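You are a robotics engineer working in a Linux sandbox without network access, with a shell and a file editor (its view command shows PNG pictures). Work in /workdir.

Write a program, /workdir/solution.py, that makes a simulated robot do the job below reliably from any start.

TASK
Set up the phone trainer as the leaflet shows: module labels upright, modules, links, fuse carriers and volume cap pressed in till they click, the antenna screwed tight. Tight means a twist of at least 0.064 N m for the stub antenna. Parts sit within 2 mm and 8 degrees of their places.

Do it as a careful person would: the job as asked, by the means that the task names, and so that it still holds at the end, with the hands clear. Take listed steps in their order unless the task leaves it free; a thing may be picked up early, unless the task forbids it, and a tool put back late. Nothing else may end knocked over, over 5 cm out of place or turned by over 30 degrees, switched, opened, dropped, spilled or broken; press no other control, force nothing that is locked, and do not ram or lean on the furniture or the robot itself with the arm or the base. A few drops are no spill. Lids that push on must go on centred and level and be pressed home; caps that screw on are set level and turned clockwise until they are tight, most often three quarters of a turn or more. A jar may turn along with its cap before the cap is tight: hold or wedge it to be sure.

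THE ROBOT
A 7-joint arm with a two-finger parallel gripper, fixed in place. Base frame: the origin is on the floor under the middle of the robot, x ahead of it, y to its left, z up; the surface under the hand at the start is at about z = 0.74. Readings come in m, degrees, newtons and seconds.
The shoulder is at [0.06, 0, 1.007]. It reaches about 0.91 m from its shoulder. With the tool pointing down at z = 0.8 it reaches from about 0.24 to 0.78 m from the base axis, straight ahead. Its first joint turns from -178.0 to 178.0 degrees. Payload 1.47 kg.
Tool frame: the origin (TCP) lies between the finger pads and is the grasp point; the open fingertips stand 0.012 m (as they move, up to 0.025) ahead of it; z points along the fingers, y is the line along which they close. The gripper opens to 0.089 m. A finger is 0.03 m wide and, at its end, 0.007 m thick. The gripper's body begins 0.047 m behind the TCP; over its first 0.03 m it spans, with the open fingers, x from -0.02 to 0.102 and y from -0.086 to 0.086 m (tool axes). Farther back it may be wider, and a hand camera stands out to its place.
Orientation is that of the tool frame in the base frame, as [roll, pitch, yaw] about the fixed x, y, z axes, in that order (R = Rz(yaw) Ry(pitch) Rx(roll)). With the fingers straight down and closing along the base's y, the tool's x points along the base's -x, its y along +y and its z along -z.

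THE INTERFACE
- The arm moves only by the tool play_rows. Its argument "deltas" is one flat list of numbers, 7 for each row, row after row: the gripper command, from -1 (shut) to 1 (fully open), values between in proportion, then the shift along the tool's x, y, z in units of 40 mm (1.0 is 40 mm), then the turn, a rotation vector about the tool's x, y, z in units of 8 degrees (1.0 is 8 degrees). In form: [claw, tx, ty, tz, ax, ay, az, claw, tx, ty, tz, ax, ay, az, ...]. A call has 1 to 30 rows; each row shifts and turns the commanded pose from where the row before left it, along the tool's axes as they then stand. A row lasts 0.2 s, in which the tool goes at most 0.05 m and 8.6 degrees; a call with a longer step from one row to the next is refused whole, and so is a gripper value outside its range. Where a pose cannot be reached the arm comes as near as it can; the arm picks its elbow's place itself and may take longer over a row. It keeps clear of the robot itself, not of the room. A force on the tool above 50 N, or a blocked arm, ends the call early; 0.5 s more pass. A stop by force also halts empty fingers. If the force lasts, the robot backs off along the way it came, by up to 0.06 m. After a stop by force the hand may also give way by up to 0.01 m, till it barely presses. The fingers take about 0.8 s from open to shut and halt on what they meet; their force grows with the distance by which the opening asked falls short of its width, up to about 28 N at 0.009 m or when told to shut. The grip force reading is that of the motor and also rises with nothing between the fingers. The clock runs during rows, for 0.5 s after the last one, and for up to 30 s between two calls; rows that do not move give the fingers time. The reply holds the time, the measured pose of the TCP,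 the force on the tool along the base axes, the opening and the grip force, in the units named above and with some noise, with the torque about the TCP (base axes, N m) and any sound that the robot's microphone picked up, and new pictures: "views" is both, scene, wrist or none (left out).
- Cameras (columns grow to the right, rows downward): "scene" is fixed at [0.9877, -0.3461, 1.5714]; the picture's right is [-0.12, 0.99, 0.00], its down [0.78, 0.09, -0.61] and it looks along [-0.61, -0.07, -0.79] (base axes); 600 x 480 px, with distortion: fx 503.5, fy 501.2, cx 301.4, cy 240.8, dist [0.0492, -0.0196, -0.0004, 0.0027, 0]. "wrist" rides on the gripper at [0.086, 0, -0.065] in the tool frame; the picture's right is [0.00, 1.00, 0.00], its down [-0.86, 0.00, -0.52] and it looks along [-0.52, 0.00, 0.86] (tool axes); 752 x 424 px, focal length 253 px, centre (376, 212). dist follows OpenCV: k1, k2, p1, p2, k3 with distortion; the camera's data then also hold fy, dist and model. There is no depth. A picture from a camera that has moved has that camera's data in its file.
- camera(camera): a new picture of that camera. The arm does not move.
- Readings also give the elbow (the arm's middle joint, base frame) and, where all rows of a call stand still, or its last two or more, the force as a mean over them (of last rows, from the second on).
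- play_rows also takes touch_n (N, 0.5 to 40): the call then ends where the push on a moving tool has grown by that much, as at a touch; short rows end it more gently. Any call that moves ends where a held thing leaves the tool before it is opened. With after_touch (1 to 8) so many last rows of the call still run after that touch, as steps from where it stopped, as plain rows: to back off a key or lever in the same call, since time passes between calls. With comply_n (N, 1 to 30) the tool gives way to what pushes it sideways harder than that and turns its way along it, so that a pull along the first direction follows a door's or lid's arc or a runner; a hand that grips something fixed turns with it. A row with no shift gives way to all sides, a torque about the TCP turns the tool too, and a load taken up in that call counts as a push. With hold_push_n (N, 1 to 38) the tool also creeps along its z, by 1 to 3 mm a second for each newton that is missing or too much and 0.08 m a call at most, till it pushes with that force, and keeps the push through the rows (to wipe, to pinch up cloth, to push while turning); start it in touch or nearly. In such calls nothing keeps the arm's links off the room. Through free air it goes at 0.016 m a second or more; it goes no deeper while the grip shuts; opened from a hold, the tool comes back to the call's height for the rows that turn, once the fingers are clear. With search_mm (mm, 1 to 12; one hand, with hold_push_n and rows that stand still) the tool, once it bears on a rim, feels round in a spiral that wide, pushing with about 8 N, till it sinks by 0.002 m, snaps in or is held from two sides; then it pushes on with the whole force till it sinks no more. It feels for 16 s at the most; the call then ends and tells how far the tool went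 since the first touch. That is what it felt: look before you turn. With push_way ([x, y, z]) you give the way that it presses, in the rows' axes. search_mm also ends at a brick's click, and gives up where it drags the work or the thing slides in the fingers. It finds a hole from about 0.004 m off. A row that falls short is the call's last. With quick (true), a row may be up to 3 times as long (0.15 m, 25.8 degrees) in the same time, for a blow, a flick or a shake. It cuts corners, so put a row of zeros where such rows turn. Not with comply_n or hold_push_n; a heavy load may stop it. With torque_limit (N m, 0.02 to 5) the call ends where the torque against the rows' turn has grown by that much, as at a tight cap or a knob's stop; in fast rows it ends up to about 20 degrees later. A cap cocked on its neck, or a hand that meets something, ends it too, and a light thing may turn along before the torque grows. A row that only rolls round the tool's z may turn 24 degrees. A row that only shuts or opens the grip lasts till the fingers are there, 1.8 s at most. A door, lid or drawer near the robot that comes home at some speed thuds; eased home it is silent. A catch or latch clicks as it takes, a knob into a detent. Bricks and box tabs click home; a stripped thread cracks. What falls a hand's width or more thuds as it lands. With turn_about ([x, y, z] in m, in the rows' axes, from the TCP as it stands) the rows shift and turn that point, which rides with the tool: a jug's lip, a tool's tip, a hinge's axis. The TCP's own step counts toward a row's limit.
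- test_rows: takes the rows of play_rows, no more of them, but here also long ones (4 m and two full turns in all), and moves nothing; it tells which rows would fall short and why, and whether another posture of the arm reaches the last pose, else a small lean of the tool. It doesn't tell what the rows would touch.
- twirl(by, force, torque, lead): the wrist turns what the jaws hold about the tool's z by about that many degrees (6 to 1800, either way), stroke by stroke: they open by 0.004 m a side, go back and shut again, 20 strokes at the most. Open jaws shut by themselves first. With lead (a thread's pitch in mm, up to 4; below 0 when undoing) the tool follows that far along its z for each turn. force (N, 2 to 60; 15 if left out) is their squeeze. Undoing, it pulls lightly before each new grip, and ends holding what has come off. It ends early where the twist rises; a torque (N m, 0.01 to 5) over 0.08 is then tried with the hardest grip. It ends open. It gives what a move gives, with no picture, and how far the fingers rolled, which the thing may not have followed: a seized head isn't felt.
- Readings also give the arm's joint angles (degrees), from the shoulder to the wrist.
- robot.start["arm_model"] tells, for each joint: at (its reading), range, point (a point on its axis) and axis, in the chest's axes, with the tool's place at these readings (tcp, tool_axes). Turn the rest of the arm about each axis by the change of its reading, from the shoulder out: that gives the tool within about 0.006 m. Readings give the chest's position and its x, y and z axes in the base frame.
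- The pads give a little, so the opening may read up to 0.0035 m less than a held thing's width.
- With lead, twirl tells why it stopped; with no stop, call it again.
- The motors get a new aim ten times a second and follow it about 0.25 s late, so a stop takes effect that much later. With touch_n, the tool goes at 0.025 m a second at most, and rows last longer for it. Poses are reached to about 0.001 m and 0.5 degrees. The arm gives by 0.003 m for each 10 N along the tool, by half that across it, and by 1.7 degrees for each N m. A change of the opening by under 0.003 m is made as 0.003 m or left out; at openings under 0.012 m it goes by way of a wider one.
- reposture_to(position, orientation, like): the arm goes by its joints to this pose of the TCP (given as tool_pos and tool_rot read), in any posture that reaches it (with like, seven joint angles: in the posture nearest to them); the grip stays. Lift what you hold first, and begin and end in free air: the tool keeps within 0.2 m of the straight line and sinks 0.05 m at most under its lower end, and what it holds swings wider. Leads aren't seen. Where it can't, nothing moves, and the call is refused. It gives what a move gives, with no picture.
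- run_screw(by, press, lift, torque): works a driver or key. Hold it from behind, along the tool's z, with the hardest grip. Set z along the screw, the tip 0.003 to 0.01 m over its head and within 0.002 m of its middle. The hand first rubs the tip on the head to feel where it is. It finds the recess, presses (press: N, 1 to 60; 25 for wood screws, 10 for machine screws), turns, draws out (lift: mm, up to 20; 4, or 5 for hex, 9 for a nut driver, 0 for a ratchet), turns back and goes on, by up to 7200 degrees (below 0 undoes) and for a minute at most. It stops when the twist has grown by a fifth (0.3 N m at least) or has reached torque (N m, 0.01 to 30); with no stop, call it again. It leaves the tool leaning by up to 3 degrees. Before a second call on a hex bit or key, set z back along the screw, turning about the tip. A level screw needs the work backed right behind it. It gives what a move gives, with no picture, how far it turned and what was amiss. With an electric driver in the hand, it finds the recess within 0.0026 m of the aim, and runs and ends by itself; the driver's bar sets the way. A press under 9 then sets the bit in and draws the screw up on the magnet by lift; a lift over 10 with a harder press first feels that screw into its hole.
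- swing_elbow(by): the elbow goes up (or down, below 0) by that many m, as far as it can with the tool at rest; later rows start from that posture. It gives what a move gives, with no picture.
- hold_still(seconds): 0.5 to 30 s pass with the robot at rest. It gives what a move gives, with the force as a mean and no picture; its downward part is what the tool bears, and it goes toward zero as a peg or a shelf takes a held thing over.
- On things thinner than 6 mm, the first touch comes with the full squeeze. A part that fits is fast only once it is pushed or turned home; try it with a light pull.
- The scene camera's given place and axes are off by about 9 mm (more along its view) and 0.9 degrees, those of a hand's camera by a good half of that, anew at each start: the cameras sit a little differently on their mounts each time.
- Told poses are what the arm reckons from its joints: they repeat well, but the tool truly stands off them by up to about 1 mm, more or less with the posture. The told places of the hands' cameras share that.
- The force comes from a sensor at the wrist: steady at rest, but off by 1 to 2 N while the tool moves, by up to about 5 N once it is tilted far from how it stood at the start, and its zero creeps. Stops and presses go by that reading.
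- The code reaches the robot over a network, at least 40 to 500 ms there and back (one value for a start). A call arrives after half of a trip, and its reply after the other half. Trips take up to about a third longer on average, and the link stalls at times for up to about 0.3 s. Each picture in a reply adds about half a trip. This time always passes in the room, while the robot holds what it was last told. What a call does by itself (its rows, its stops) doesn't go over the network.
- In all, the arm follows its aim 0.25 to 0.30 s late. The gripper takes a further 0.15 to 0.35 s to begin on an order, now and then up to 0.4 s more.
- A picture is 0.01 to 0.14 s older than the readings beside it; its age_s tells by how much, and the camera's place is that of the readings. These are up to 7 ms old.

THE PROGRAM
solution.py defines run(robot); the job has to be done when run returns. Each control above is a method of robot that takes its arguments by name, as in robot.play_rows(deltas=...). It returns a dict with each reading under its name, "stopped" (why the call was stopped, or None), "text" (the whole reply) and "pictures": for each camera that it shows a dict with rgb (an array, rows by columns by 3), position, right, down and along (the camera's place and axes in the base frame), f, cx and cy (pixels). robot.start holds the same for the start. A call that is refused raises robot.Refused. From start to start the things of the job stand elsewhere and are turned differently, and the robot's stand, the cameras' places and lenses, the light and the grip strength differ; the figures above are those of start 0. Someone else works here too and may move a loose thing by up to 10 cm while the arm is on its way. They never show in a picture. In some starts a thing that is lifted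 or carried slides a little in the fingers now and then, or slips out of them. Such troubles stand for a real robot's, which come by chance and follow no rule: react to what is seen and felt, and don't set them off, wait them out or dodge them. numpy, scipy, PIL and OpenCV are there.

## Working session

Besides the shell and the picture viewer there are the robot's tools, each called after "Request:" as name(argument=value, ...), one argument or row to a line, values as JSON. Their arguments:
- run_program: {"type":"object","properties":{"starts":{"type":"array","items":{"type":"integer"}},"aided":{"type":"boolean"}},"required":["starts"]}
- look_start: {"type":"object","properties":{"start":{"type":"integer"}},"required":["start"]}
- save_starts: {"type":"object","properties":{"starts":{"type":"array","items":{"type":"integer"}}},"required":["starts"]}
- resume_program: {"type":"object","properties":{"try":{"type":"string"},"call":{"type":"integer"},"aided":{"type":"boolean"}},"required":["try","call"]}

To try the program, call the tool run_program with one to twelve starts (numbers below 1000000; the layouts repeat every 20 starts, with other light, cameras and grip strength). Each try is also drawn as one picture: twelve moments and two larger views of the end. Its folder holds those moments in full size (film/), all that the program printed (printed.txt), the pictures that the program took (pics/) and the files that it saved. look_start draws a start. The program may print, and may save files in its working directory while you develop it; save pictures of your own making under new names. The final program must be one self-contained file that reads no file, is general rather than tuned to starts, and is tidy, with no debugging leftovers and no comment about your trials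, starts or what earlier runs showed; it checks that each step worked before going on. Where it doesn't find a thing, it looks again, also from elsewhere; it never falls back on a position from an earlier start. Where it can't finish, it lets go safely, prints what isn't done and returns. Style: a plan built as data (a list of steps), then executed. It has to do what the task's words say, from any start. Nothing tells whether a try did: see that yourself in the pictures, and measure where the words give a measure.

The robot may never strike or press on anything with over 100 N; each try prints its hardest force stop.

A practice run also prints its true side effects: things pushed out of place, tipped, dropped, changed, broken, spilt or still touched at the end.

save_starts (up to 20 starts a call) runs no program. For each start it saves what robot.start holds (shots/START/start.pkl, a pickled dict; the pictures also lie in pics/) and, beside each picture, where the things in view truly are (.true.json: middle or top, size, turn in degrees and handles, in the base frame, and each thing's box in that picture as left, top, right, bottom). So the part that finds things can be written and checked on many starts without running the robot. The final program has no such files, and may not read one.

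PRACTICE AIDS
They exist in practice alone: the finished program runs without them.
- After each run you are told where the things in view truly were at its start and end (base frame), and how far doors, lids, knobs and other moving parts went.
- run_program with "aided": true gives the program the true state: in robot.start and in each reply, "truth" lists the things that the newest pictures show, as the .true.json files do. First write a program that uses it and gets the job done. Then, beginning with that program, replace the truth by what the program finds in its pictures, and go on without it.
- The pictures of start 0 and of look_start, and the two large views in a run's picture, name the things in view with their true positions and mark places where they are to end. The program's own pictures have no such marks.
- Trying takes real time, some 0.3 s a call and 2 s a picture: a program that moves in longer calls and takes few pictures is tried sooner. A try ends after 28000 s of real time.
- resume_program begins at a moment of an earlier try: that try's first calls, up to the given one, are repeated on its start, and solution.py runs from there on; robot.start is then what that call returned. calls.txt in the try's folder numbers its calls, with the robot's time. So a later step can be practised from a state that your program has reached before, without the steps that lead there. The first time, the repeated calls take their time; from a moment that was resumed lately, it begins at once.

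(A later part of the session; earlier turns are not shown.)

```bash
cd /workdir && cat /tmp/src_016/g_job.py; ls /tmp/src_016
```

```text
# ---------------------------------------------------------------- the bench

def hand_pose(x, y, z, yaw, lean):
    """The tool pointing down. At yaw 0 it closes along y, the camera toward x; lean tips the hand away from the camera."""
    return level((x, y, z), yaw) @ turn("x", 180) @ turn("y", lean)


FIRST_LOOKS = [hand_pose(0, 0.04, 0.16, -90, 15), hand_pose(0, 0.03, 0.22, -90, 20), hand_pose(0.03, 0, 0.2, 0, 20)]
CALIBRATION_LOOKS = [hand_pose(0, -0.03, 0.086, -90, 25), hand_pose(0, 0.05, 0.086, -90, -15),
                     hand_pose(-0.03, 0, 0.106, 180, 0), hand_pose(0.03, 0, 0.086, 0, 25)]
SURVEYS = [
    [hand_pose(0.33, 0.02, 0.10, 0, 0), hand_pose(-0.32, 0.078, 0.15, -90, 20)],
    [hand_pose(-0.27, 0.03, 0.11, 0, 5), hand_pose(0.29, 0.095, 0.15, -90, 20)],
    [hand_pose(0.42, 0.1, 0.13, -90, 20), hand_pose(0.22, -0.04, 0.13, -90, 25), hand_pose(0, -0.04, 0.13, -90, 25),
     hand_pose(-0.22, -0.02, 0.13, -90, 25), hand_pose(-0.42, 0.14, 0.13, -90, 20)],
]
PANEL_BODY = box((-0.168, 0.168), (-0.116, 0.116), (-PANEL_HEIGHT, 0))
LEAFLET_BODY = box((-0.21, 0.21), (-0.15, 0.15), (-0.002, 0))
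NO_LOAD = np.zeros((0, 3))


class Bench:
    """What is known of the panel, the leaflet and the parts, and the looking that keeps it so."""

    def __init__(self, robot):
        self.robot, self.arm = robot, Arm(robot)
        self.mount, self.white, self.panel = np.eye(4), np.full(3, 200.0), None
        self.loose, self.nests, self.mounted = [], [], {}

    def seat(self, step, panel=None):
        """The pose in which a step's part is to end."""
        return (self.panel if panel is None else panel) @ shift(*step.place, KINDS[step.kind].seat)

    def standing(self):
        return self.loose + [Part(step.kind, step.colour, self.seat(step)) for step in self.mounted]

    def floor(self):
        """The height above which the hand and its load pass over everything but the leaflet."""
        tops = [part.pose[2, 3] + part.model.top for part in self.standing()]
        return max([self.panel[2, 3] + 0.024] + tops) + 0.012

    def go(self, goal, *then, load=NO_LOAD):
        """Travels to a pose, in a posture that also suits the poses that are to follow."""
        posture, room = self.arm.chain.posture(goal, *then)
        if room < LEAST_ROOM:
            raise Trouble("a place is out of the arm's reach")
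        self.arm.travel(goal, posture, self.floor(), load)

    def view(self, but=None):
        """The hand camera's view, with the fingers and the known things as what may hide others."""
        view = View(self.arm.snapshot(), self.mount, self.white)
        view.blockers = [(box(*limits), self.arm.pose) for limits in hand_boxes(self.arm.width)[:-1]]
        view.blockers += [(PANEL_BODY, self.panel), (LEAFLET_BODY, self.leaflet)]
        view.blockers += [blocker for part in self.standing() if part is not but for blocker in part.blockers()]
        return view

    def open_up(self):
        """Finds the panel and the leaflet, calibrates the hand camera and looks for the parts."""
        self.find_furniture()
        behind = inverse(self.panel) @ self.leaflet
        views = [self.find_panel_by_hand(0.07)]
        for look in CALIBRATION_LOOKS:
            self.go(self.panel @ look)
            views.append(self.view())
        sightings = [find_sockets(view, self.panel, 0.025) for view in views]
        if sum(len(points) >= 12 for points, _ in sightings) < 4:
            raise Trouble("too few sockets show to calibrate the camera")
        self.mount, self.panel, miss = calibrate(views, sightings, self.panel)
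        note("calibrated", six_of(self.mount) * 1e3, self.panel[:3, 3] * 1e3, yaw_of(self.panel), miss, [len(p) for p, _ in sightings])
        if miss > 0.3:
            raise Trouble("the camera's calibration does not fit")
        self.place_leaflet(self.panel @ behind)
        self.white = np.median(views[0].colours(views[0].project(apply(self.panel, SOCKETS + (0, 0.01, 0)))), 0) / PANEL_TINT
        self.survey(SURVEYS[0])

    def find_furniture(self):
        """The panel and the leaflet, roughly, from the scene camera; the hand rises out of the way between looks."""
        picture = self.robot.start["pictures"]["scene"]
        for _ in range(3):
            view = View(picture)
            panel = find_panel(view, view.on_plane(view.centre, TABLE_HEIGHT), 0.6, [TABLE_HEIGHT + PANEL_HEIGHT])
            for half_turn in (0, 180) if panel is not None else ():
                self.panel = panel @ turn("z", half_turn)
                leaflet = find_leaflet(view, self.panel)
                if leaflet is not None:
                    return self.place_leaflet(leaflet)
            self.arm.move(raised(self.arm.pose, 0.08))
            picture = self.robot.camera(camera="scene")["pictures"]["scene"]
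        raise Trouble("the panel and its leaflet are not in sight")

    def place_leaflet(self, pose):
        xs, ys = (np.linspace(-size / 2, size / 2, count) for size, count in zip(LEAFLET_FACE, (36, 14)))
        self.leaflet, self.arm.chain.obstacle = pose, apply(pose, [(x, y, 0) for x in xs for y in ys])

    def find_panel_by_hand(self, span, load=NO_LOAD):
        """Looks at the whole panel from above; gives the view in which it was found."""
        for look in FIRST_LOOKS:
            self.go(self.panel @ look, load=load)
            view = self.view()
            view.blockers = view.blockers[:6]
            found = find_panel(view, self.panel[:3, 3], span, self.panel[2, 3] + np.arange(-0.021, 0.022, 0.007))
            if found is not None:
                self.panel = min((found, found @ turn("z", 180)), key=lambda pose: angle(pose, self.panel))
                return view
        raise Trouble("the hand camera does not find the panel")

    def track_panel(self, view):
        """The panel's pose as this view shows it, or None if it is no longer where it was."""
        view.blockers = [blocker for blocker in view.blockers if blocker[0] is not PANEL_BODY]
        anchors = find_sockets(view, self.panel, 0.002)
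        panel, support = fit_shape(view, PANEL, self.panel, (0.002, 0.002, 0.0007, 0.15, 0.15, 0.5), (4, 2, 1.5), anchors=anchors)
        note("panel", six_of(inverse(self.panel) @ panel) * 1e3, round(support, 2), len(anchors[0]))
        if support < 0.45 and view.sees(apply(self.panel, PANEL.marks[0][0])).sum() > 12 and len(anchors[0]) < 8:
            return None
        self.panel = level((*panel[:2, 3], self.panel[2, 3]), yaw_of(panel))
        return panel

    def ground(self, position):
        """A frame on the mat, turned like the panel."""
        return level((*position[:2], self.panel[2, 3] - PANEL_HEIGHT), yaw_of(self.panel))

    def survey(self, looks):
        """Looks for loose parts from some poses and notes those that are new."""
        for look in looks:
            try:
                self.go(self.panel @ look)
            except Trouble:
                continue
            known, self.loose = self.loose, []
            view = self.view()
            middle = view.on_plane(view.centre, self.panel[2, 3])
            found = find_parts(view, self.ground(middle), (0.22, 0.2))
            for part in sorted(known + found, key=lambda part: -part.trust):
                clear = PANEL_BODY.gap(apply(inverse(self.panel), part.pose[:3, 3])) > 0.01
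                if clear and part.plausible and all(distance(part.pose, other.pose) > 0.015 for other in self.loose):
                    self.loose.append(part)
            note("survey", *(f"{p.colour} {p.kind[:4]} {(inverse(self.panel) @ p.pose)[:2, 3] * 1e3} {p.support:.2f};" for p in self.loose))


# ---------------------------------------------------------------- the steps

Grip = namedtuple("Grip", "pose width cost")


def grips_of(model):
    """Ways to hold an upright part, the simplest first; the poses are the tool's in the part's frame."""
    grips = []
    square = model.repeat == 360
    for yaw, cost in zip((0, -90, 180, 90), (6, 0, 9, 12) if square else (0, 20, 4, 24) if model.repeat else (0, 6, 9, 12)):
        width = model.sides[yaw % 180 == 0]
        for lean in (0, 10, 15, 20, 25, 30, 35, 40, -15):
            slant = np.radians(abs(lean))
            depth = model.depth - 0.009 * np.cos(slant) - 0.015 * np.sin(slant)
            pose = hand_pose(0, 0, model.top - depth, yaw, lean) @ shift(0, 0, 0.009 - fingertip(width))
            grips.append(Grip(pose, width, 0.001 * (cost + 0.4 * abs(lean))))
    return sorted(grips, key=lambda grip: grip.cost)


class Fitter:
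    """Takes the plan's steps, one part after the other."""

    def __init__(self, bench):
        self.bench, self.arm = bench, bench.arm
        self.part, self.held = None, None

    def complete(self, step):
        """Takes a step, and takes it up again where it went wrong."""
        for _ in range(ATTEMPTS):
            try:
                return self.do(step)
            except Trouble as trouble:
                print(f"{step.colour} {step.kind}: {trouble}")
                self.recover()
        raise Trouble(f"the {step.colour} {step.kind} could not be fitted")

    def do(self, step):
        if step not in self.bench.mounted:
            self.fetch(step)
            self.insert(step)
        if step.kind == "antenna":
            self.screw(step)
        elif not self.bench.mounted[step]:
            self.press(step)

    def recover(self):
        """Rises clear of the work and finds out whether the fingers still hold a part."""
        arm = self.arm
        note("recover", arm.stopped, arm.width)
        arm.move(still=2)
        if self.part is not None and arm.width < 0.006:
            self.part, self.held = None, None
        if self.part is None and arm.opening < arm.width:
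            self.release()
        load = NO_LOAD if self.part is None else self.load()
        arm.move(raised(arm.pose, max(self.bench.floor() + 0.003 - arm.lowest(arm.pose, load), 0)))
        self.bench.robot.camera(camera="scene")
        self.bench.robot.camera(camera="wrist")

    def fetch(self, step):
        """Gets a step's part into a grip that suits its place, if need be by way of an empty nest."""
        target = self.bench.seat(step)
        for _ in range(3):
            if self.part is None:
                self.pick(*self.choose(step))
            if self.suits(target):
                return
            self.park(next((nest for nest in self.nests_for(self.part, target) if self.suits(nest)), None))
        raise Trouble("no grip suits its place")

    def choose(self, step):
        """A loose part for a step, and a grip for it; the hand looks further afield till it has one."""
        bench, target = self.bench, self.bench.seat(step)
        for looks in [[]] + SURVEYS:
            bench.survey(looks)
            parts = [part for part in bench.loose if (part.kind, part.colour) == (step.kind, step.colour)]
            for part in sorted(parts, key=lambda part: (part.trust < 0.6, distance(part.pose, bench.panel))):
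                places = itertools.chain([target], self.nests_for(part, target))
                grip = next(filter(None, (self.plan_grip(part, place) for place in places)), None)
                if grip:
                    return part, grip
        raise Trouble("it is not to be found within reach")

    def aligned(self, part, pose):
        """Of the poses in which a part looks the same, the one turned most like the panel."""
        off = (yaw_of(self.bench.panel) - yaw_of(pose) + 180) % 360 - 180
        repeat = part.model.repeat
        return pose @ turn("z", 0 if repeat == 360 else repeat * round(off / repeat) if repeat else off)

    def room(self, part, pose, grip, gap=0.002):
        """How freely the arm holds a part at a pose; below 0 the open hand would come within gap of something."""
        tool = pose @ grip.pose
        others = [apply(other.pose, other.model.shape.points) for other in self.bench.standing() if other is not part]
        rim = apply(self.bench.panel, outline(0.336, 0.232, 0.003, 0.0, spacing=0.004))
        points = apply(inverse(tool), np.vstack(others + [rim]))
        if min(box_gap(points, limits) for limits in hand_boxes(grip.width + 2 * CLEARANCE)) < gap:
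            return -1.0
        return self.arm.chain.posture(tool, raised(tool, 0.06))[1]

    def suits(self, pose):
        """Whether the held part can be set down at a pose as it is gripped."""
        return self.room(self.part, pose, Grip(inverse(self.held), self.arm.width, 0), 0.0002) >= LEAST_ROOM

    def plan_grip(self, part, target):
        """The best grip that suits both where a part stands and its target, or None."""
        part.pose = self.aligned(part, part.pose)
        best, best_merit = None, -np.inf
        for grip in grips_of(part.model):
            if AMPLE_ROOM - grip.cost <= best_merit:
                break
            room = self.room(part, part.pose, grip)
            if room >= FAIR_ROOM:
                room = min(room, self.room(part, target, grip), AMPLE_ROOM)
            if room >= FAIR_ROOM and room - grip.cost > best_merit:
                best, best_merit = grip, room - grip.cost
        return best

    def nests_for(self, part, target):
        """The empty nests from which a part can be taken anew for its target, the nearest first."""
        for kind, nest in sorted(self.bench.nests, key=lambda nest: distance(nest[1], self.bench.panel)):
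            if KINDS[kind].sides == part.model.sides and self.plan_grip(Part(part.kind, part.colour, nest), target):
                yield nest

    def sight(self, part):
        """Measures a standing part anew; False if it is gone or is not what it seemed."""
        view = self.bench.view(but=part)
        found = find_parts(view, self.bench.ground(part.pose[:3, 3]), (0.012, 0.012), [part.kind])
        found.append(settle(view, part.kind, part.pose))
        found = sorted((seen for seen in found if seen and seen.plausible), key=lambda seen: -seen.support)
        note("sight", *(f"{p.colour} {p.kind} {(inverse(part.pose) @ p.pose)[:3, 3] * 1e3} {p.support:.2f}" for p in found))
        if not found:
            self.bench.loose.remove(part)
            return False
        same = (found[0].kind, found[0].colour) == (part.kind, part.colour)
        part.kind, part.colour, part.seen_close = found[0].kind, found[0].colour, True
        part.pose = self.aligned(part, found[0].pose)
        return same

    def pick(self, part, grip):
        """Grips a standing part, lifts it out of its nest and notes how it sits in the fingers."""
        bench, arm = self.bench, self.arm
        above = bench.floor() + 0.003 - arm.lowest(part.pose @ grip.pose, NO_LOAD)
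        bench.go(raised(part.pose @ grip.pose, above), part.pose @ grip.pose)
        arm.set_opening(grip.width + 2 * CLEARANCE, look=True)
        if not self.sight(part):
            raise Trouble("the part is not where it was seen")
        tool = level(part.pose[:3, 3], yaw_of(part.pose)) @ grip.pose
        if not arm.move(raised(tool, 0.025), tool, still=1, look=True, touch_n=6):
            raise Trouble("the fingers met something on the way down")
        seen, support = fit_standing(bench.view(but=part), part.model, part.pose)
        note("around", ((inverse(part.pose) @ seen)[:3, 3] * 1e3, support), (inverse(tool) @ arm.pose)[:3, 3] * 1e3)
        if support < 0.4 or distance(seen, part.pose) > 0.003:
            raise Trouble("the part is not between the fingers")
        arm.set_opening(0.0, look=True)
        bench.loose.remove(part)
        if not -0.004 < arm.width - grip.width < 0.003:
            raise Trouble("the fingers did not close on the part")
        if part.model.foot:
            bench.nests.append((part.kind, level(seen[:3, 3], yaw_of(seen))))
        pose = fit_shape(bench.view(), part.model.shape, seen, (0.0007, 0.0007, 0.0001, 0.5, 0.5, 1), (3, 2, 1.5))[0]
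        note("gripped", six_of(inverse(seen) @ pose) * 1e3, (inverse(bench.panel) @ pose)[:3, 3] * 1e3, (inverse(arm.pose) @ pose)[:3, 3] * 1e3)
        self.part, self.held = part, inverse(arm.pose) @ pose
        arm.move(raised(arm.pose, 0.014), raised(arm.pose, above + 0.02), step=0.02)

    def load(self):
        """The held part's outermost points, in the tool's frame."""
        model = self.part.model
        return apply(self.held, np.vstack([model.shape.points, [(x, 0, -model.foot) for x in (-0.012, 0.012)]]))

    def track_held(self, view):
        """Checks how the part sits in the fingers, and notes it anew if it has slid."""
        arm, shape = self.arm, self.part.model.shape
        if arm.width < 0.006:
            raise Trouble("the part has slipped out")
        old = arm.pose @ self.held
        pose, support = best_fit(view, shape, [raised(old, -drop) for drop in np.arange(0, 0.013, 0.002)],
                                 (0.0003, 0.0003, 0.0015, 0.2, 0.2, 0.2))
        middle = arm.pose @ shift(0, 0, fingertip(arm.width) - 0.008)
        swings = [middle @ shift(x, 0, z) @ turn("y", pitch) @ inverse(middle) @ old
                  for x in (-0.003, 0, 0.003) for z in (0, 0.003, 0.006) for pitch in (-12, -6, 0, 6, 12)]
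        swung, better = best_fit(view, shape, swings, (0.0015, 0.0005, 0.0015, 0.3, 3, 0.3), arm.pose)
        note("held", (inverse(old) @ pose)[:3, 3] * 1e3, round(support, 2), "or", six_of(inverse(old) @ swung) * 1e3, round(better, 2), arm.width)
        if better > support + 0.2:
            pose, support = swung, better
        if support < 0.35:
            raise Trouble("the part does not sit in the fingers as it should")
        if distance(pose, old) > 0.0012 or angle(pose, old) > 2:
            self.held = inverse(arm.pose) @ pose
        view.blockers += [(hull, pose) for hull in shape.hulls]

    def tool_for(self, pose):
        return pose @ inverse(self.held)

    def carry(self, target):
        """Brings the held part over a target, its foot just above everything that stands."""
        above = self.bench.floor() + 0.003 - self.arm.lowest(self.tool_for(target), self.load())
        self.bench.go(raised(self.tool_for(target), above), self.tool_for(target), load=self.load())

    def set_in(self, seat, force):
        """Lowers the held part's foot into its hole, feeling round for it if need be. True at a click."""
        arm, lead = self.arm, self.part.model.lead
        clicks, arm.free_force = arm.clicks, arm.force
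        home = self.tool_for(seat)
        if arm.move(raised(home, lead + 0.003), raised(home, -0.002), touch_n=5) or arm.clicks > clicks:
            return arm.clicks > clicks
        note("inserted", six_of(inverse(seat) @ arm.pose @ self.held) * 1e3)
        rim = max(home[2, 3] + lead - 0.0035, arm.pose[2, 3] - 0.003)
        if not arm.push(force, home[2, 3] - 0.002, rim) and arm.pose[2, 3] > rim:
            arm.move(still=5, hold_push_n=LIGHT_PUSH, search_mm=4, push_way=(-arm.pose[2, :3]).tolist())
            note("searched", six_of(inverse(seat) @ arm.pose @ self.held) * 1e3)
            if arm.clicks == clicks and arm.pose[2, 3] > rim:
                raise Trouble("the part does not go in")
        return arm.clicks > clicks

    def park(self, nest):
        """Stands the held part in an empty nest."""
        arm, part = self.arm, self.part
        if nest is None:
            raise Trouble("there is no nest in which to take it anew")
        self.carry(nest)
        arm.move(self.tool_for(raised(nest, part.model.lead + 0.007)), still=2, look=True, touch_n=6)
        self.track_held(self.bench.view())
        self.set_in(nest, LIGHT_PUSH)
        note("parked", (inverse(nest) @ arm.pose @ self.held)[:3, 3] * 1e3)
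        if distance(arm.pose @ self.held, nest) > 0.005:
            raise Trouble("the part does not go down in the nest")
        part.pose = nest
        self.bench.nests = [other for other in self.bench.nests if other[1] is not nest]
        self.bench.loose.append(part)
        self.release()

    def release(self):
        self.arm.set_opening(self.arm.width + 2 * CLEARANCE)
        self.part, self.held = None, None

    def aim_at(self, step):
        """Looks at the held part and the panel; gives the part's seat as seen from here."""
        view = self.bench.view()
        self.track_held(view)
        panel = self.bench.track_panel(view)
        if panel is None:
            self.bench.find_panel_by_hand(0.14, self.load())
            raise Trouble("the panel has been moved")
        return self.bench.seat(step, panel)

    def insert(self, step):
        """Sets the held part onto its place and pushes it as far as the grip allows."""
        arm, model = self.arm, self.part.model
        self.carry(self.bench.seat(step))
        seat = self.aim_at(step)
        if not arm.move(self.tool_for(raised(seat, model.lead + 0.007)), still=2, look=True, touch_n=6):
            raise Trouble("the part met something on the way down")
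        seat = self.aim_at(step)
        if step.kind == "antenna":
            return self.set_on_thread(step, seat)
        self.bench.mounted[step] = self.set_in(seat, GRIP_PUSH)
        note("home", step.kind, self.bench.mounted[step], six_of(inverse(seat) @ arm.pose @ self.held) * 1e3)
        self.release()
        arm.move(raised(arm.pose, 0.035))

    def set_on_thread(self, step, seat):
        """Lowers the held antenna over its stud, till it meets the thread."""
        arm, home = self.arm, self.tool_for(seat)
        start = home[2, 3] + self.part.model.lead + 0.0015
        arm.move(raised(home, self.part.model.lead + 0.003), home, touch_n=4)
        note("inserted", six_of(inverse(seat) @ arm.pose @ self.held) * 1e3)
        if arm.pose[2, 3] > start:
            arm.move(still=5, hold_push_n=4, search_mm=4)
        if arm.pose[2, 3] > start:
            raise Trouble("it does not go over its stud")
        self.bench.mounted[step] = False

    def press(self, step):
        """Pushes a part that stands on its place home with the fingertips."""
        bench, arm, model = self.bench, self.arm, KINDS[step.kind]
        tools = [bench.seat(step) @ hand_pose(0, 0, model.top + fingertip(0), yaw, 0) for yaw in (0, 90, 180, 270)]
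        tool = max(tools, key=lambda tool: min(arm.chain.posture(tool)[1], AMPLE_ROOM) - 0.0002 * angle(tool, arm.pose))
        bench.go(raised(tool, 0.03), tool)
        clicks, arm.opening = arm.clicks, 0.0
        arm.move(raised(tool, 0.018), still=4)
        arm.free_force = arm.force
        arm.move(raised(tool, -0.002), touch_n=4)
        bench.mounted[step] = arm.clicks > clicks or arm.push(FIRM_PUSH, tool[2, 3] - 0.003)
        note("pressed", (inverse(tool) @ arm.pose)[:3, 3] * 1e3)
        arm.move(raised(arm.pose, 0.035))
        if not bench.mounted[step]:
            raise Trouble("it did not click")

    def screw(self, step):
        """Turns the antenna down its thread, and checks that it then resists a tight twist."""
        arm, seat = self.arm, self.bench.seat(step)
        for _ in range(4):
            arm.read(self.bench.robot.twirl(by=720, force=20, torque=AIMED_TWIST, lead=0.7))
            note("twirled", (inverse(seat) @ arm.pose @ self.held)[:3, 3] * 1e3)
            if "rose to the torque" in arm.text:
                break
        arm.set_opening(0.0)
        arm.move(still=5)
        rest = arm.moment
        for _ in range(6):
            arm.move(arm.aim @ turn("z", 2), still=3, loaded=True)
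            note("twist", arm.moment - rest, yaw_of(arm.pose))
            self.bench.mounted[step] = abs(arm.moment - rest)[2] > 1.2 * TIGHT_TWIST
            if self.bench.mounted[step]:
                break
        self.release()
        arm.move(raised(arm.pose, 0.05))
        if not self.bench.mounted[step]:
            raise Trouble("it is not tight")


def run(robot):
    bench = Bench(robot)
    fitter = Fitter(bench)
    try:
        bench.open_up()
        for step in PLAN:
            fitter.complete(step)
    except Trouble as trouble:
        print("TROUBLE", trouble)
        return
    bench.go(bench.panel @ FIRST_LOOKS[0])
    bench.view()
a_base.py
b_shapes.py
c_vision.py
d_parts.py
e_chain.py
f_arm.py
g_job.py
z_dev.py
```

```bash
cd /workdir && for f in dev/t31.py dev/x_drop.py dev/t30.py dev/load.py dev/summ.py dev/ends.py dev/tr.py dev/v1.py dev/truth.py; do echo "--- $f"; cat $f; done; ls runs
```

```text
--- dev/t31.py
exec(open('/workdir/dev/load.py').read())
class Rb:
    start=pickle.load(open('/workdir/shots/12/start.pkl','rb'))
def bench_at(k,folder='runs/016_start12'):
    st=pickle.load(open(folder+'/states.pkl','rb')); d=list(st.values())[k]; b=Bench(Rb)
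    b.mount,b.white,b.panel,b.leaflet,b.nests=d['mount'],d['white'],d['panel'],d['leaflet'],list(d['nests'])
    b.mounted={Step(*q):v for q,v in d['mounted'].items()}; b.loose=[Part(*p[:4]) for p in d['loose']]; b.place_leaflet(b.leaflet)
    s=PLAN[k]; p=min([p for p in b.loose if (p.kind,p.colour)==(s.kind,s.colour)],key=lambda p:distance(p.pose,b.panel)); b.loose.remove(p)
    if p.model.foot: b.nests.append((p.kind,p.pose))
    return b,s
def lean_of(T): return np.degrees(np.arctan2(T[2,0],-T[2,2]))
if __name__=='__main__':
  for k in map(int,sys.argv[1:]):
    b,s=bench_at(k); h=Hand(b)
    for rest in rests_of(s.kind)[1:]:
        if KINDS[s.kind].repeat!=360 and rest[2,0]+rest[2,1]<-.1: continue
        for where in ((.41,.07,-PANEL_HEIGHT),(s.place[0]+.003,s.place[1]-.027*(s.kind=='link'),0)):
            p=Part(s.kind,s.colour,rested(s.kind,b.panel@turn('z',20)@rest,apply(b.panel,where))); r=Righter(h); t=time.time(); out=[]
            for _ in range(4):
                m=r.plan(p)
                if m is None: out.append('NONE'); break
                out.append('pick %.0f ax%d put %.0f tilt %.0f at %s'%(lean_of(p.pose@m.grip.pose),np.abs(m.grip.pose[:3,1]).argmax(),lean_of(m.pose@m.grip.pose),tilt_of(m.pose),((inverse(b.panel)@m.pose)[:2,3]*1e3).round().astype(int)))
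                if tilt_of(m.pose)<1: break
                p=Part(s.kind,s.colour,m.pose)
            print(k,s.kind[:4],rest[2,:3].round(1),'spot' if where[2] else 'panel','%.0fs'%(time.time()-t),' | '.join(out),flush=True)
--- dev/x_drop.py

def run(robot):
    import pickle
    robot = Logged(robot); bench = Bench(robot); f = Fitter(bench); arm = bench.arm
    seed = int(robot.start['pictures']['wrist']['rgb'].astype(int).sum()); rng = np.random.default_rng(seed)
    drops = []
    try:
        bench.open_up()
        for k, step in enumerate(PLAN):
            try:
                if MOUNT and k < 8:
                    f.complete(step); continue
                f.pick(*f.choose(step))
                src = arm.pose @ f.held; seat = bench.seat(step); mode = rng.choice(3, p=(.15, .5, .35))
                if mode == 1:
                    s = rng.uniform(.15, .9); way = unit((seat[:3, 3] - src[:3, 3]) * (1, 1, 0))
                    mid = pose_of(seat[:3, :3], src[:3, 3] + s * (seat[:3, 3] - src[:3, 3]) - way * .12)
                    f.carry(mid); arm.opening = arm.width + .02
                    arm.move(shift(*(way * .16)) @ arm.pose, step=rng.uniform(.025, .045), still=3)
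                else:
                    if mode == 2:
                        f.carry(seat); arm.move(raised(arm.pose, -rng.uniform(0, .025)))
                    arm.opening = arm.width + .02
                    arm.move(shift(*rng.normal(0, .003, 2), 0) @ arm.pose, still=4)
                f.part = f.held = None
                at = apply(inverse(bench.panel), arm.pose[:3, 3]) - (way @ bench.panel[:3, :3] * .04 if mode == 1 else 0)
                arm.move(raised(arm.pose, .04)); calls = []
                for look in (hand_pose(at[0], at[1] + .03, .13, -90, 20), hand_pose(at[0] - .03, at[1], .10, 0, 15), hand_pose(at[0] + .02, at[1], .10, 180, 5)):
                    try: bench.go(bench.panel @ look); bench.view(); calls.append(robot.n)
                    except Trouble: pass
                drops.append(dict(step=tuple(step), mode=int(mode), at=at, calls=calls, mounted=[tuple(s) for s in bench.mounted], loose=[(p.kind, p.colour, p.pose) for p in bench.loose], nests=list(bench.nests), white=bench.white, leaflet=bench.leaflet))
            except Trouble as t:
                print(step.colour, step.kind, t); f.recover()
                if f.part is not None: f.release()
        for look in (hand_pose(-.3, .08, .15, -90, 20), FIRST_LOOKS[0], hand_pose(.29, .08, .15, -90, 20)):
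            bench.go(bench.panel @ look); bench.view()
    finally:
        pickle.dump(robot.log, open('log.pkl', 'wb')); pickle.dump(drops, open('drops.pkl', 'wb'))
--- dev/t30.py
# fallen parts: patches and fits
exec(open('/workdir/dev/load.py').read())
def drop_views(R,mount,panel,d,calls=None):
    out=[]
    for n in calls or d['calls']:
        v=hand_view(R[n],mount); v.white=d['white']; v.blockers+=[(PANEL_BODY,panel),(LEAFLET_BODY,d['leaflet'])]
        v.blockers+=[b for p in [Part(*p) for p in d['loose']]+[Part(s[1],s[2],panel@shift(*s[3],0)) for s in d['mounted']] for b in p.blockers()]
        out.append(v)
    return out
def note(*a):
    global N; N=a[1:]
if __name__=='__main__':
  ims=[]
  for folder in sys.argv[2:]:
    R=load_run(folder); mount,panel=calib_of(folder); D=pickle.load(open(folder+'/drops.pkl','rb'))
    for k,d in enumerate(D):
        if len(d['calls'])<2 or d['step'][2] not in ('grey','white'): continue
        _,kind,colour,_=d['step']; V=drop_views(R,mount,panel,d); t=time.time()
        size=(.036 if kind=='module' else .02)*253/.24; P=[]
        for m,px in patches(V[0],colour,size):
            q=V[0].on_plane(px,panel[2,3]); uv=apply(inverse(panel),q); dist=np.linalg.norm(uv[:2]-d['at'][:2])
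            if dist<.2 and abs(uv[1])<.17: P.append((m-dist*1.5,m,px,uv))
        P.sort(key=lambda p:-p[0])
        for _,m,px,uv in P[:3 if colour in ('grey','white') or kind in ('antenna','volume cap') else 1]:
            line=np.array([V[0].on_plane(px,panel[2,3]+h) for h in np.arange(-.025,.045,.003)])
            part=fit_fallen(V,kind,colour,line,panel)
            print(folder[-2:],k,colour,kind[:4],len(V),'m',round(float(m),2),len(P),'%.2f %.2f'%(N[0],N[1]),part and part.propped,'%.0fs'%(time.time()-t),flush=True)
            if part is None: continue
            im=np.hstack([draw(v,[(WHOLE_SHAPES[kind],part.pose)],1.5,38) for v in V[:2]]); cv2.putText(im,'%s:%d %.2f %s'%(folder[-2:],k,part.support,'P'*int(part.propped)),(3,13),0,.45,(0,0,255),1); ims.append(im)
            if part.support>.65: break
        if not P: print(folder[-2:],k,colour,kind,'no patch')
  cv2.imwrite('dev/%s.png'%sys.argv[1],grid(ims,7))
--- dev/load.py
import pickle, json, time, glob, os, sys
for f in sorted(glob.glob('/workdir/src/[a-y]_*.py')): exec(compile(open(f).read(),f,'exec'))
np.set_printoptions(suppress=True,precision=2,linewidth=170)
def draw(view,items,zoom=4,half=70,centre=None):
    px0=view.project(apply(items[0][1],(0,0,.01))) if centre is None else np.array(centre)
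    M=np.array([[zoom,0,-zoom*(px0[0]-half)],[0,zoom,-zoom*(px0[1]-half)]],float)
    im=cv2.warpAffine((255*(np.clip(view.rgb,0,255)/255)**.75)[:,:,::-1].astype('u1'),M,(int(2*half*zoom),)*2,flags=cv2.INTER_CUBIC)
    for shape,pose in items:
        m=match_edges(view,shape,pose,1.5)
        if m is None: continue
        _,pts,tg,n,w,_=m; o=np.linalg.norm(tg-view.project(apply(pose,pts)),axis=1)
        for p,oo,ww in zip(view.project(apply(pose,pts)),o,w):
            q=M@np.r_[p,1]; cv2.circle(im,(int(round(q[0])),int(round(q[1]))),1,(0,255,0) if ww>.3 and abs(oo)<.8 else (255,0,255),-1)
    return im
def grid(ims,n):
    ims=list(ims)
    while len(ims)%n: ims.append(ims[0]*0)
    return np.vstack([np.hstack(ims[k:k+n]) for k in range(0,len(ims),n)])
def tool_of(r): return pose_of(Rotation.from_euler('xyz',r['tool_rot'],degrees=True).as_matrix(),r['tool_pos'])
def note(*a): print("   .",*a) if VERB else None
VERB=False
def load_run(folder):
    L=pickle.load(open(folder+'/log.pkl','rb')); files=sorted(f for f in glob.glob(folder+'/pics/*.png') if not os.path.basename(f).startswith('000')); out={}; k=0; last=None
    for n,(name,kw,r,pics) in enumerate(L,1):
        if 'tool_pos' in r: last=r
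        r=dict(last,**r); r['pictures']={}; r['call']=(name,kw)
        for cam in pics:
            r['pictures'][cam]=Pic(files[k]); assert cam in files[k],(cam,files[k]); k+=1
        out[n]=r
    return out
class Pic(dict):
    def __init__(s,f):
        s.f=f; s.update(json.load(open(f[:-4]+'.json')))
    def __missing__(s,k):
        if k=='rgb': return cv2.imread(s.f)[:,:,::-1]
        raise KeyError(k)
def calib_of(folder):
    import re
    l=[x for x in open(folder+'/notes.txt') if 'calibrated' in x][0]; v=[float(x) for x in re.findall(r'-?\d+\.?\d*',l)]
    return motion(np.array(v[:6])/1e3),level(np.array(v[6:9])/1e3,v[9])
def episodes(folder):
    """per pick: kind, colour, calls of sight/around/gripped, held pose, calls of held views, insertion notes"""
    import re
    R=load_run(folder); mount,panel=calib_of(folder); out=[]; n=0; kind=None; cur=None
    nums=lambda l:[float(x) for x in re.findall(r'-?\d+\.?\d*',l.replace('float64',''))]
    for l in open(folder+'/notes.txt'):
        if l.startswith('#'): n=int(l.split()[0][1:]); continue
        m=n if R.get(n,{}).get('pictures') else n+1
        if '=====' in l: kind,colour=re.findall(r"'([^']*)'",l)[:2]
        elif '. sight' in l: cur=dict(kind=kind,colour=colour,sight=m,views=[],notes=[])
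        elif '. around' in l: cur['around']=m
        elif '. gripped' in l:
            v=nums(l); T=tool_of(R[m]); cur['gripped']=m; cur['pose']=level(apply(T,np.array(v[9:12])/1e3),yaw_of(panel)); cur['uv']=v[6:8]; cur['held']=inverse(T)@cur['pose']; out.append(cur)
        elif '. held' in l: cur['views'].append(m)
        elif re.search('inserted|home|searched',l): cur['notes'].append(nums(l)[:3])
    return R,mount,panel,out
def hand_view(r,mount):
    v=View(r['pictures']['wrist'],mount); v.blockers=[(box(*l),tool_of(r)) for l in finger_boxes(r['grip_width'])]; return v
--- dev/summ.py
import sys,re,glob
for f in sorted(glob.glob('/workdir/runs/%s_*'%sys.argv[1])):
    L=open(f+'/notes.txt').read().split('\n')
    tr=[l[:110] for l in L if l and not l.startswith(('#',' '))]
    tw=[l for l in L if '. twist' in l]
    stops=[l.split()[0] for l in L if l.startswith('#') and re.search('above 50|blocked',l)]
    print(f.split('/')[-1],'searches',sum('search_mm' in l for l in L),'parks',sum('. parked' in l for l in L),'left',sum('left the tool' in l for l in L),'stops',stops,'twist',re.sub(r'\s+',' ',tw[-1])[9:34] if tw else None,tr)
--- dev/ends.py
import sys,glob,cv2,numpy as np,os
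ims=[]
for f in sorted(glob.glob('/workdir/runs/%s_*'%sys.argv[1])):
    p=sorted(glob.glob(f+'/pics/*wrist.png'),key=lambda s:int(os.path.basename(s).split('_')[0]))[-1]
    im=cv2.imread(p)[0:300,150:600].copy(); cv2.putText(im,f.split('/')[-1],(5,15),0,.5,(0,0,255),1); ims.append(im)
while len(ims)%4: ims.append(ims[0]*0)
cv2.imwrite('/workdir/dev/a.png',np.vstack([np.hstack(ims[k:k+4]) for k in range(0,len(ims),4)]))
--- dev/tr.py
# troubles with context: tr.py folder [before]
import sys,re
L=[re.sub(r' +',' ',l.replace('np.float64','').replace('array','')).rstrip() for l in open(sys.argv[1]+'/notes.txt')]
L=[re.sub(r'stops so far: \d+, the hardest at \d+ N','',l)[:230] for l in L if '. survey' not in l]
k=int(sys.argv[2]) if len(sys.argv)>2 else 10; mx=int(sys.argv[3]) if len(sys.argv)>3 else 1
idx=[i for i,l in enumerate(L) if not l.startswith(('#',' .'))]
print(len(idx),'troubles:',[ (L[i]) for i in idx][:14])
for i in idx[:mx]: print('...'); print('\n'.join(L[max(i-k,0):i+1]))
--- dev/v1.py
exec(open('/workdir/dev/load.py').read())
folder=sys.argv[1]; R=load_run(folder); mount,panel=calib_of(folder)
ims=[]
for n in map(int,sys.argv[2:]):
    r=R[n]; v=View(r['pictures']['wrist'],mount); T=tool_of(r)
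    px=v.project(apply(T,(0,0,.022)))
    z=3; half=66
    M=np.array([[z,0,-z*(px[0]-half)],[0,z,-z*(px[1]-half-10)]],float)
    im=cv2.warpAffine(np.ascontiguousarray(r['pictures']['wrist']['rgb'][:,:,::-1]),M,(2*half*z,)*2,flags=cv2.INTER_CUBIC)
    cv2.putText(im,str(n),(5,20),0,.6,(0,0,255),2); ims.append(im)
cv2.imwrite('dev/a.png',grid(ims,4))
--- dev/truth.py
exec(open('/workdir/dev/load.py').read())
def last_truth(folder,upto=None):
    L=pickle.load(open(folder+'/log.pkl','rb')); T=[(n,r['truth']) for n,(_,_,r,p) in enumerate(L,1) if r.get('truth') and p and (upto is None or n<=upto)]
    return T[-1]
if __name__=='__main__':
    n,t=last_truth(sys.argv[1],int(sys.argv[2]) if len(sys.argv)>2 else None)
    things=t['things'] if isinstance(t,dict) else t
    p=[x for x in things if 'panel' in x['name']][0]; P=level(p['centre'],p['yaw']); print(n,p)
    for x in things: print(x['name'],apply(inverse(P),x['centre'])*1e3,x.get('yaw'),x.get('tilt'),x.get('foot_top_z'),{k:v for k,v in x.items() if k not in('name','centre','yaw','tilt','foot_top_z','box','size','boxes')})
002_start1
003_start3
004_start3
005_start3
006_start3
007_start3
008_start3
009_start3
010_start3
011_start3
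012_start0
012_start1
012_start2
012_start4
013_start0
013_start4
013_start5
013_start6
013_start7
013_start8
014_start5
014_start6
015_start10
015_start11
015_start5
015_start7
015_start8
015_start9
016_start12
016_start13
016_start14
016_start15
016_start16
016_start17
016_start18
016_start19
017_start12
017_start14
018_start13
018_start16
019_start12
```

```bash
cd /workdir && cat runs/016_*/notes.txt | grep -E "\. (home|pressed)" | sed 's/np.float64//g' | awk '{$1=$1};1' | cut -c1-90 | head -50; echo; cat runs/016_*/notes.txt | grep -E "\. held" | sed -E 's/.*\] ([0-9.]+) or .*/\1/' | sort -n | head -12 | tr '\n' ' '; echo; grep -l "left the tool" runs/*/notes.txt
```

```text
. home module False [ 0.09 0.4 6.57 -52.5 6.7 5.83]
. pressed [-2.1 -0.7 0.04]
. home module True [-0.16 -0.18 0.33 0.25 9.11 -6.43]
. home module True [-0.25 -0.13 0.59 -5.97 0.09 7.18]
. home module True [-0.22 -0.09 0.82 -2.97 0.54 2.21]
. home module False [ 0.08 -0.15 5.3 -7.47 -1.25 5.99]
. pressed [-1.63 -0.46 0.24]
. home module False [-0.13 -0.26 3.87 -7.19 3.28 0.1 ]
. pressed [-1.56 -0.89 -0.26]
. home module False [ 0.13 0.2 4.9 -7.55 6.21 -1.46]
. pressed [-1.32 0.11 0.14]
. home module False [-0.32 -0.2 4.78 -0.79 -6.76 0.89]
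. pressed [-2.06 0.31 0.34]
. home link False [-0.29 0.25 1.34 -1.59 5.81 1.27]
. pressed [-0.27 0.09 0.04]
. home link False [ 0.07 -0.12 1.33 -5.35 -0.93 -6.66]
. pressed [-0.26 -0.31 0.44]
. home link False [-0.75 0.26 1.08 1.91 -2.28 0.95]
. pressed [-0.2 -0.3 0.34]
. home link True [-0.81 0.09 -0.27 -4.78 5.04 7.21]
. home link False [-0.72 0.01 1.12 2.72 2.03 -3.53]
. pressed [-0.46 -1.01 0.44]
. home link False [-1. 0.29 1.5 -9.52 1.74 -5.39]
. pressed [ 0.88 -0.52 0.14]
. home link True [-0.32 -0.55 0.36 -6.2 4.04 -2.47]
. home link True [ -1.02 -0.18 0.18 -10.17 6.86 3.36]
. home fuse carrier False [ -1.19 1.31 5.85 -60.16 -4.84 -0.43]
. pressed [ 0.86 -1.71 0.24]
. home fuse carrier False [-0.54 0.51 4.49 -4.47 7.21 -0.49]
. pressed [ 0.14 -1.87 -0.06]
. home volume cap False [-0.18 0.62 0.97 -0.17 -3.58 -4.91]
. pressed [ 0.61 -0.16 2.04]
. home module False [-0.14 -0.32 6.44 -1.03 3.66 2.9 ]
. pressed [-1.32 -0.37 -0.42]
. home module False [-0.17 0.65 3.48 -2.9 -2.31 2.79]
. pressed [-1.5 0.01 -0.52]
. home module False [-0.3 -0.42 4.26 0.16 -0.23 -0.92]
. pressed [-1.69 0.53 -0.52]
. home module False [ -0.47 -0.34 5.81 0.78 -12.41 8.32]
. pressed [-0.99 0.11 -0.22]
. home module False [ 0.03 -0.64 5.62 16.33 0.34 -13.93]
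. pressed [-2.22 -1.93 -0.32]
. home module False [ -0.53 0.48 5.43 -60.58 -9.28 0.64]
. pressed [-0.62 -0.83 -0.32]
. home module False [ -0.67 0.54 5.55 -28.12 -6.26 2.24]
. pressed [-1.38 0.79 -0.02]
. home module False [-0.09 1.28 3.42 0.1 -1.48 -0.07]
. pressed [-1.27 0.36 -0.12]
. home link True [-0.83 -0.26 0.09 0.22 1.97 0.07]
. home link False [-0.68 -0.1 1.26 0.06 -0.46 -7.26]

0.57 0.62 0.63 0.64 0.64 0.64 0.64 0.64 0.64 0.65 0.65 0.65 
runs/015_start7/notes.txt
runs/018_start13/notes.txt
```

```bash
cd /workdir && for f in $(grep -l "left the tool" runs/*/notes.txt); do echo "== $f"; grep -B4 -A3 "left the tool" $f | cut -c1-330 | head -24; done
```

```text
== runs/015_start7/notes.txt
#76 play t165 [-335.9  -72.8   14.2] F [-0.4  0.7  0.1] w 0.036 J [-83  61   3  64  46  29 -73] wrist
   . gripped [ 0.26  0.02 -0.    0.78  1.15 -4.86] [-336.13  -69.94  -17.78] [-12.78   0.16  30.54]
#77 play t167 [-336.2  -71.8   88.2] F [-0.4  0.4 -0.7] w 0.036 J [-82  54   0  66  43  34 -68]
#78 repo t169 [-272.8    8.1   81.8] F [-0.4  0.5 -0.3] w 0.036 J [-64  36 -20  97  74  33 -92]
#79 play t170 [-273.4    8.2   63.6] F [-0.3  0.4 -0.1] w 0.0 J [-65  38 -19  97  76  32 -94] touch_n wrist stopped in row 1: the held thing left the tool; the commanded pose is now the measured one
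red module: the part has slipped out
   . recover stopped in row 1: the held thing left the tool; the commanded pose is now the measured one 0.0
#80 play t172 [-273.2    8.2   63.7] F [-0.3  0.4  0. ] w 0.0 J [-65  38 -19  97  76  32 -94]
#81 play t173 [-273.4    8.1   68.1] F [-0.4 -0.1 -0.2] w 0.0 J [-64  38 -19  97  75  32 -94]
#84 repo t176 [329.2  14.8 100.4] F [-0.3 -0.4 -0.5] w 0.0 J [-23  35   0  84   0  61 -68]
== runs/018_start13/notes.txt
   . around (array([ 0.25, -0.1 ,  0.13]), np.float64(0.8605449720796704)) [ 0.28 -0.34  0.15]
#422 play t778 [336.5  -8.8  12.5] F [ 1.  -0.3 -0.2] w 0.012 J [-23  47   0  79   0  54 -68] wrist
   . gripped [-0.24 -0.    0.01  0.84 -0.24  6.02] [336.59  -9.23 -17.83] [-0.27  0.48 29.61]
#423 play t780 [336.3  -9.1  83.7] F [ 1.1 -0.5 -0.3] w 0.012 J [-23  41   1  76   0  62 -68]
#424 play t781 [314.8 -13.2  80.5] F [ 1.2 -0.5 -0.3] w 0.0 J [-25  40   0  78   0  61 -69] stopped in row 1: the held thing left the tool; the commanded pose is now the measured one
grey fuse carrier the arm was stopped: stopped in row 1: the held thing left the tool; the commanded pose is now the measured one
   . recover stopped in row 1: the held thing left the tool; the commanded pose is now the measured one 0.0
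#425 play t782 [314.9 -13.1  80.5] F [ 1.1 -0.6 -0.2] w 0.0 J [-25  40   0  78   0  61 -69]
#426 play t783 [314.8 -13.2  80.5] F [ 1.2 -0.5 -0.2] w 0.0 J [-25  40   0  78   0  61 -69]
#429 repo t784 [334.3 -71.3  66.5] F [ 1.3 -0.1 -0.7] w 0.0 J [-28  55   1  56  10  66 -77]
```

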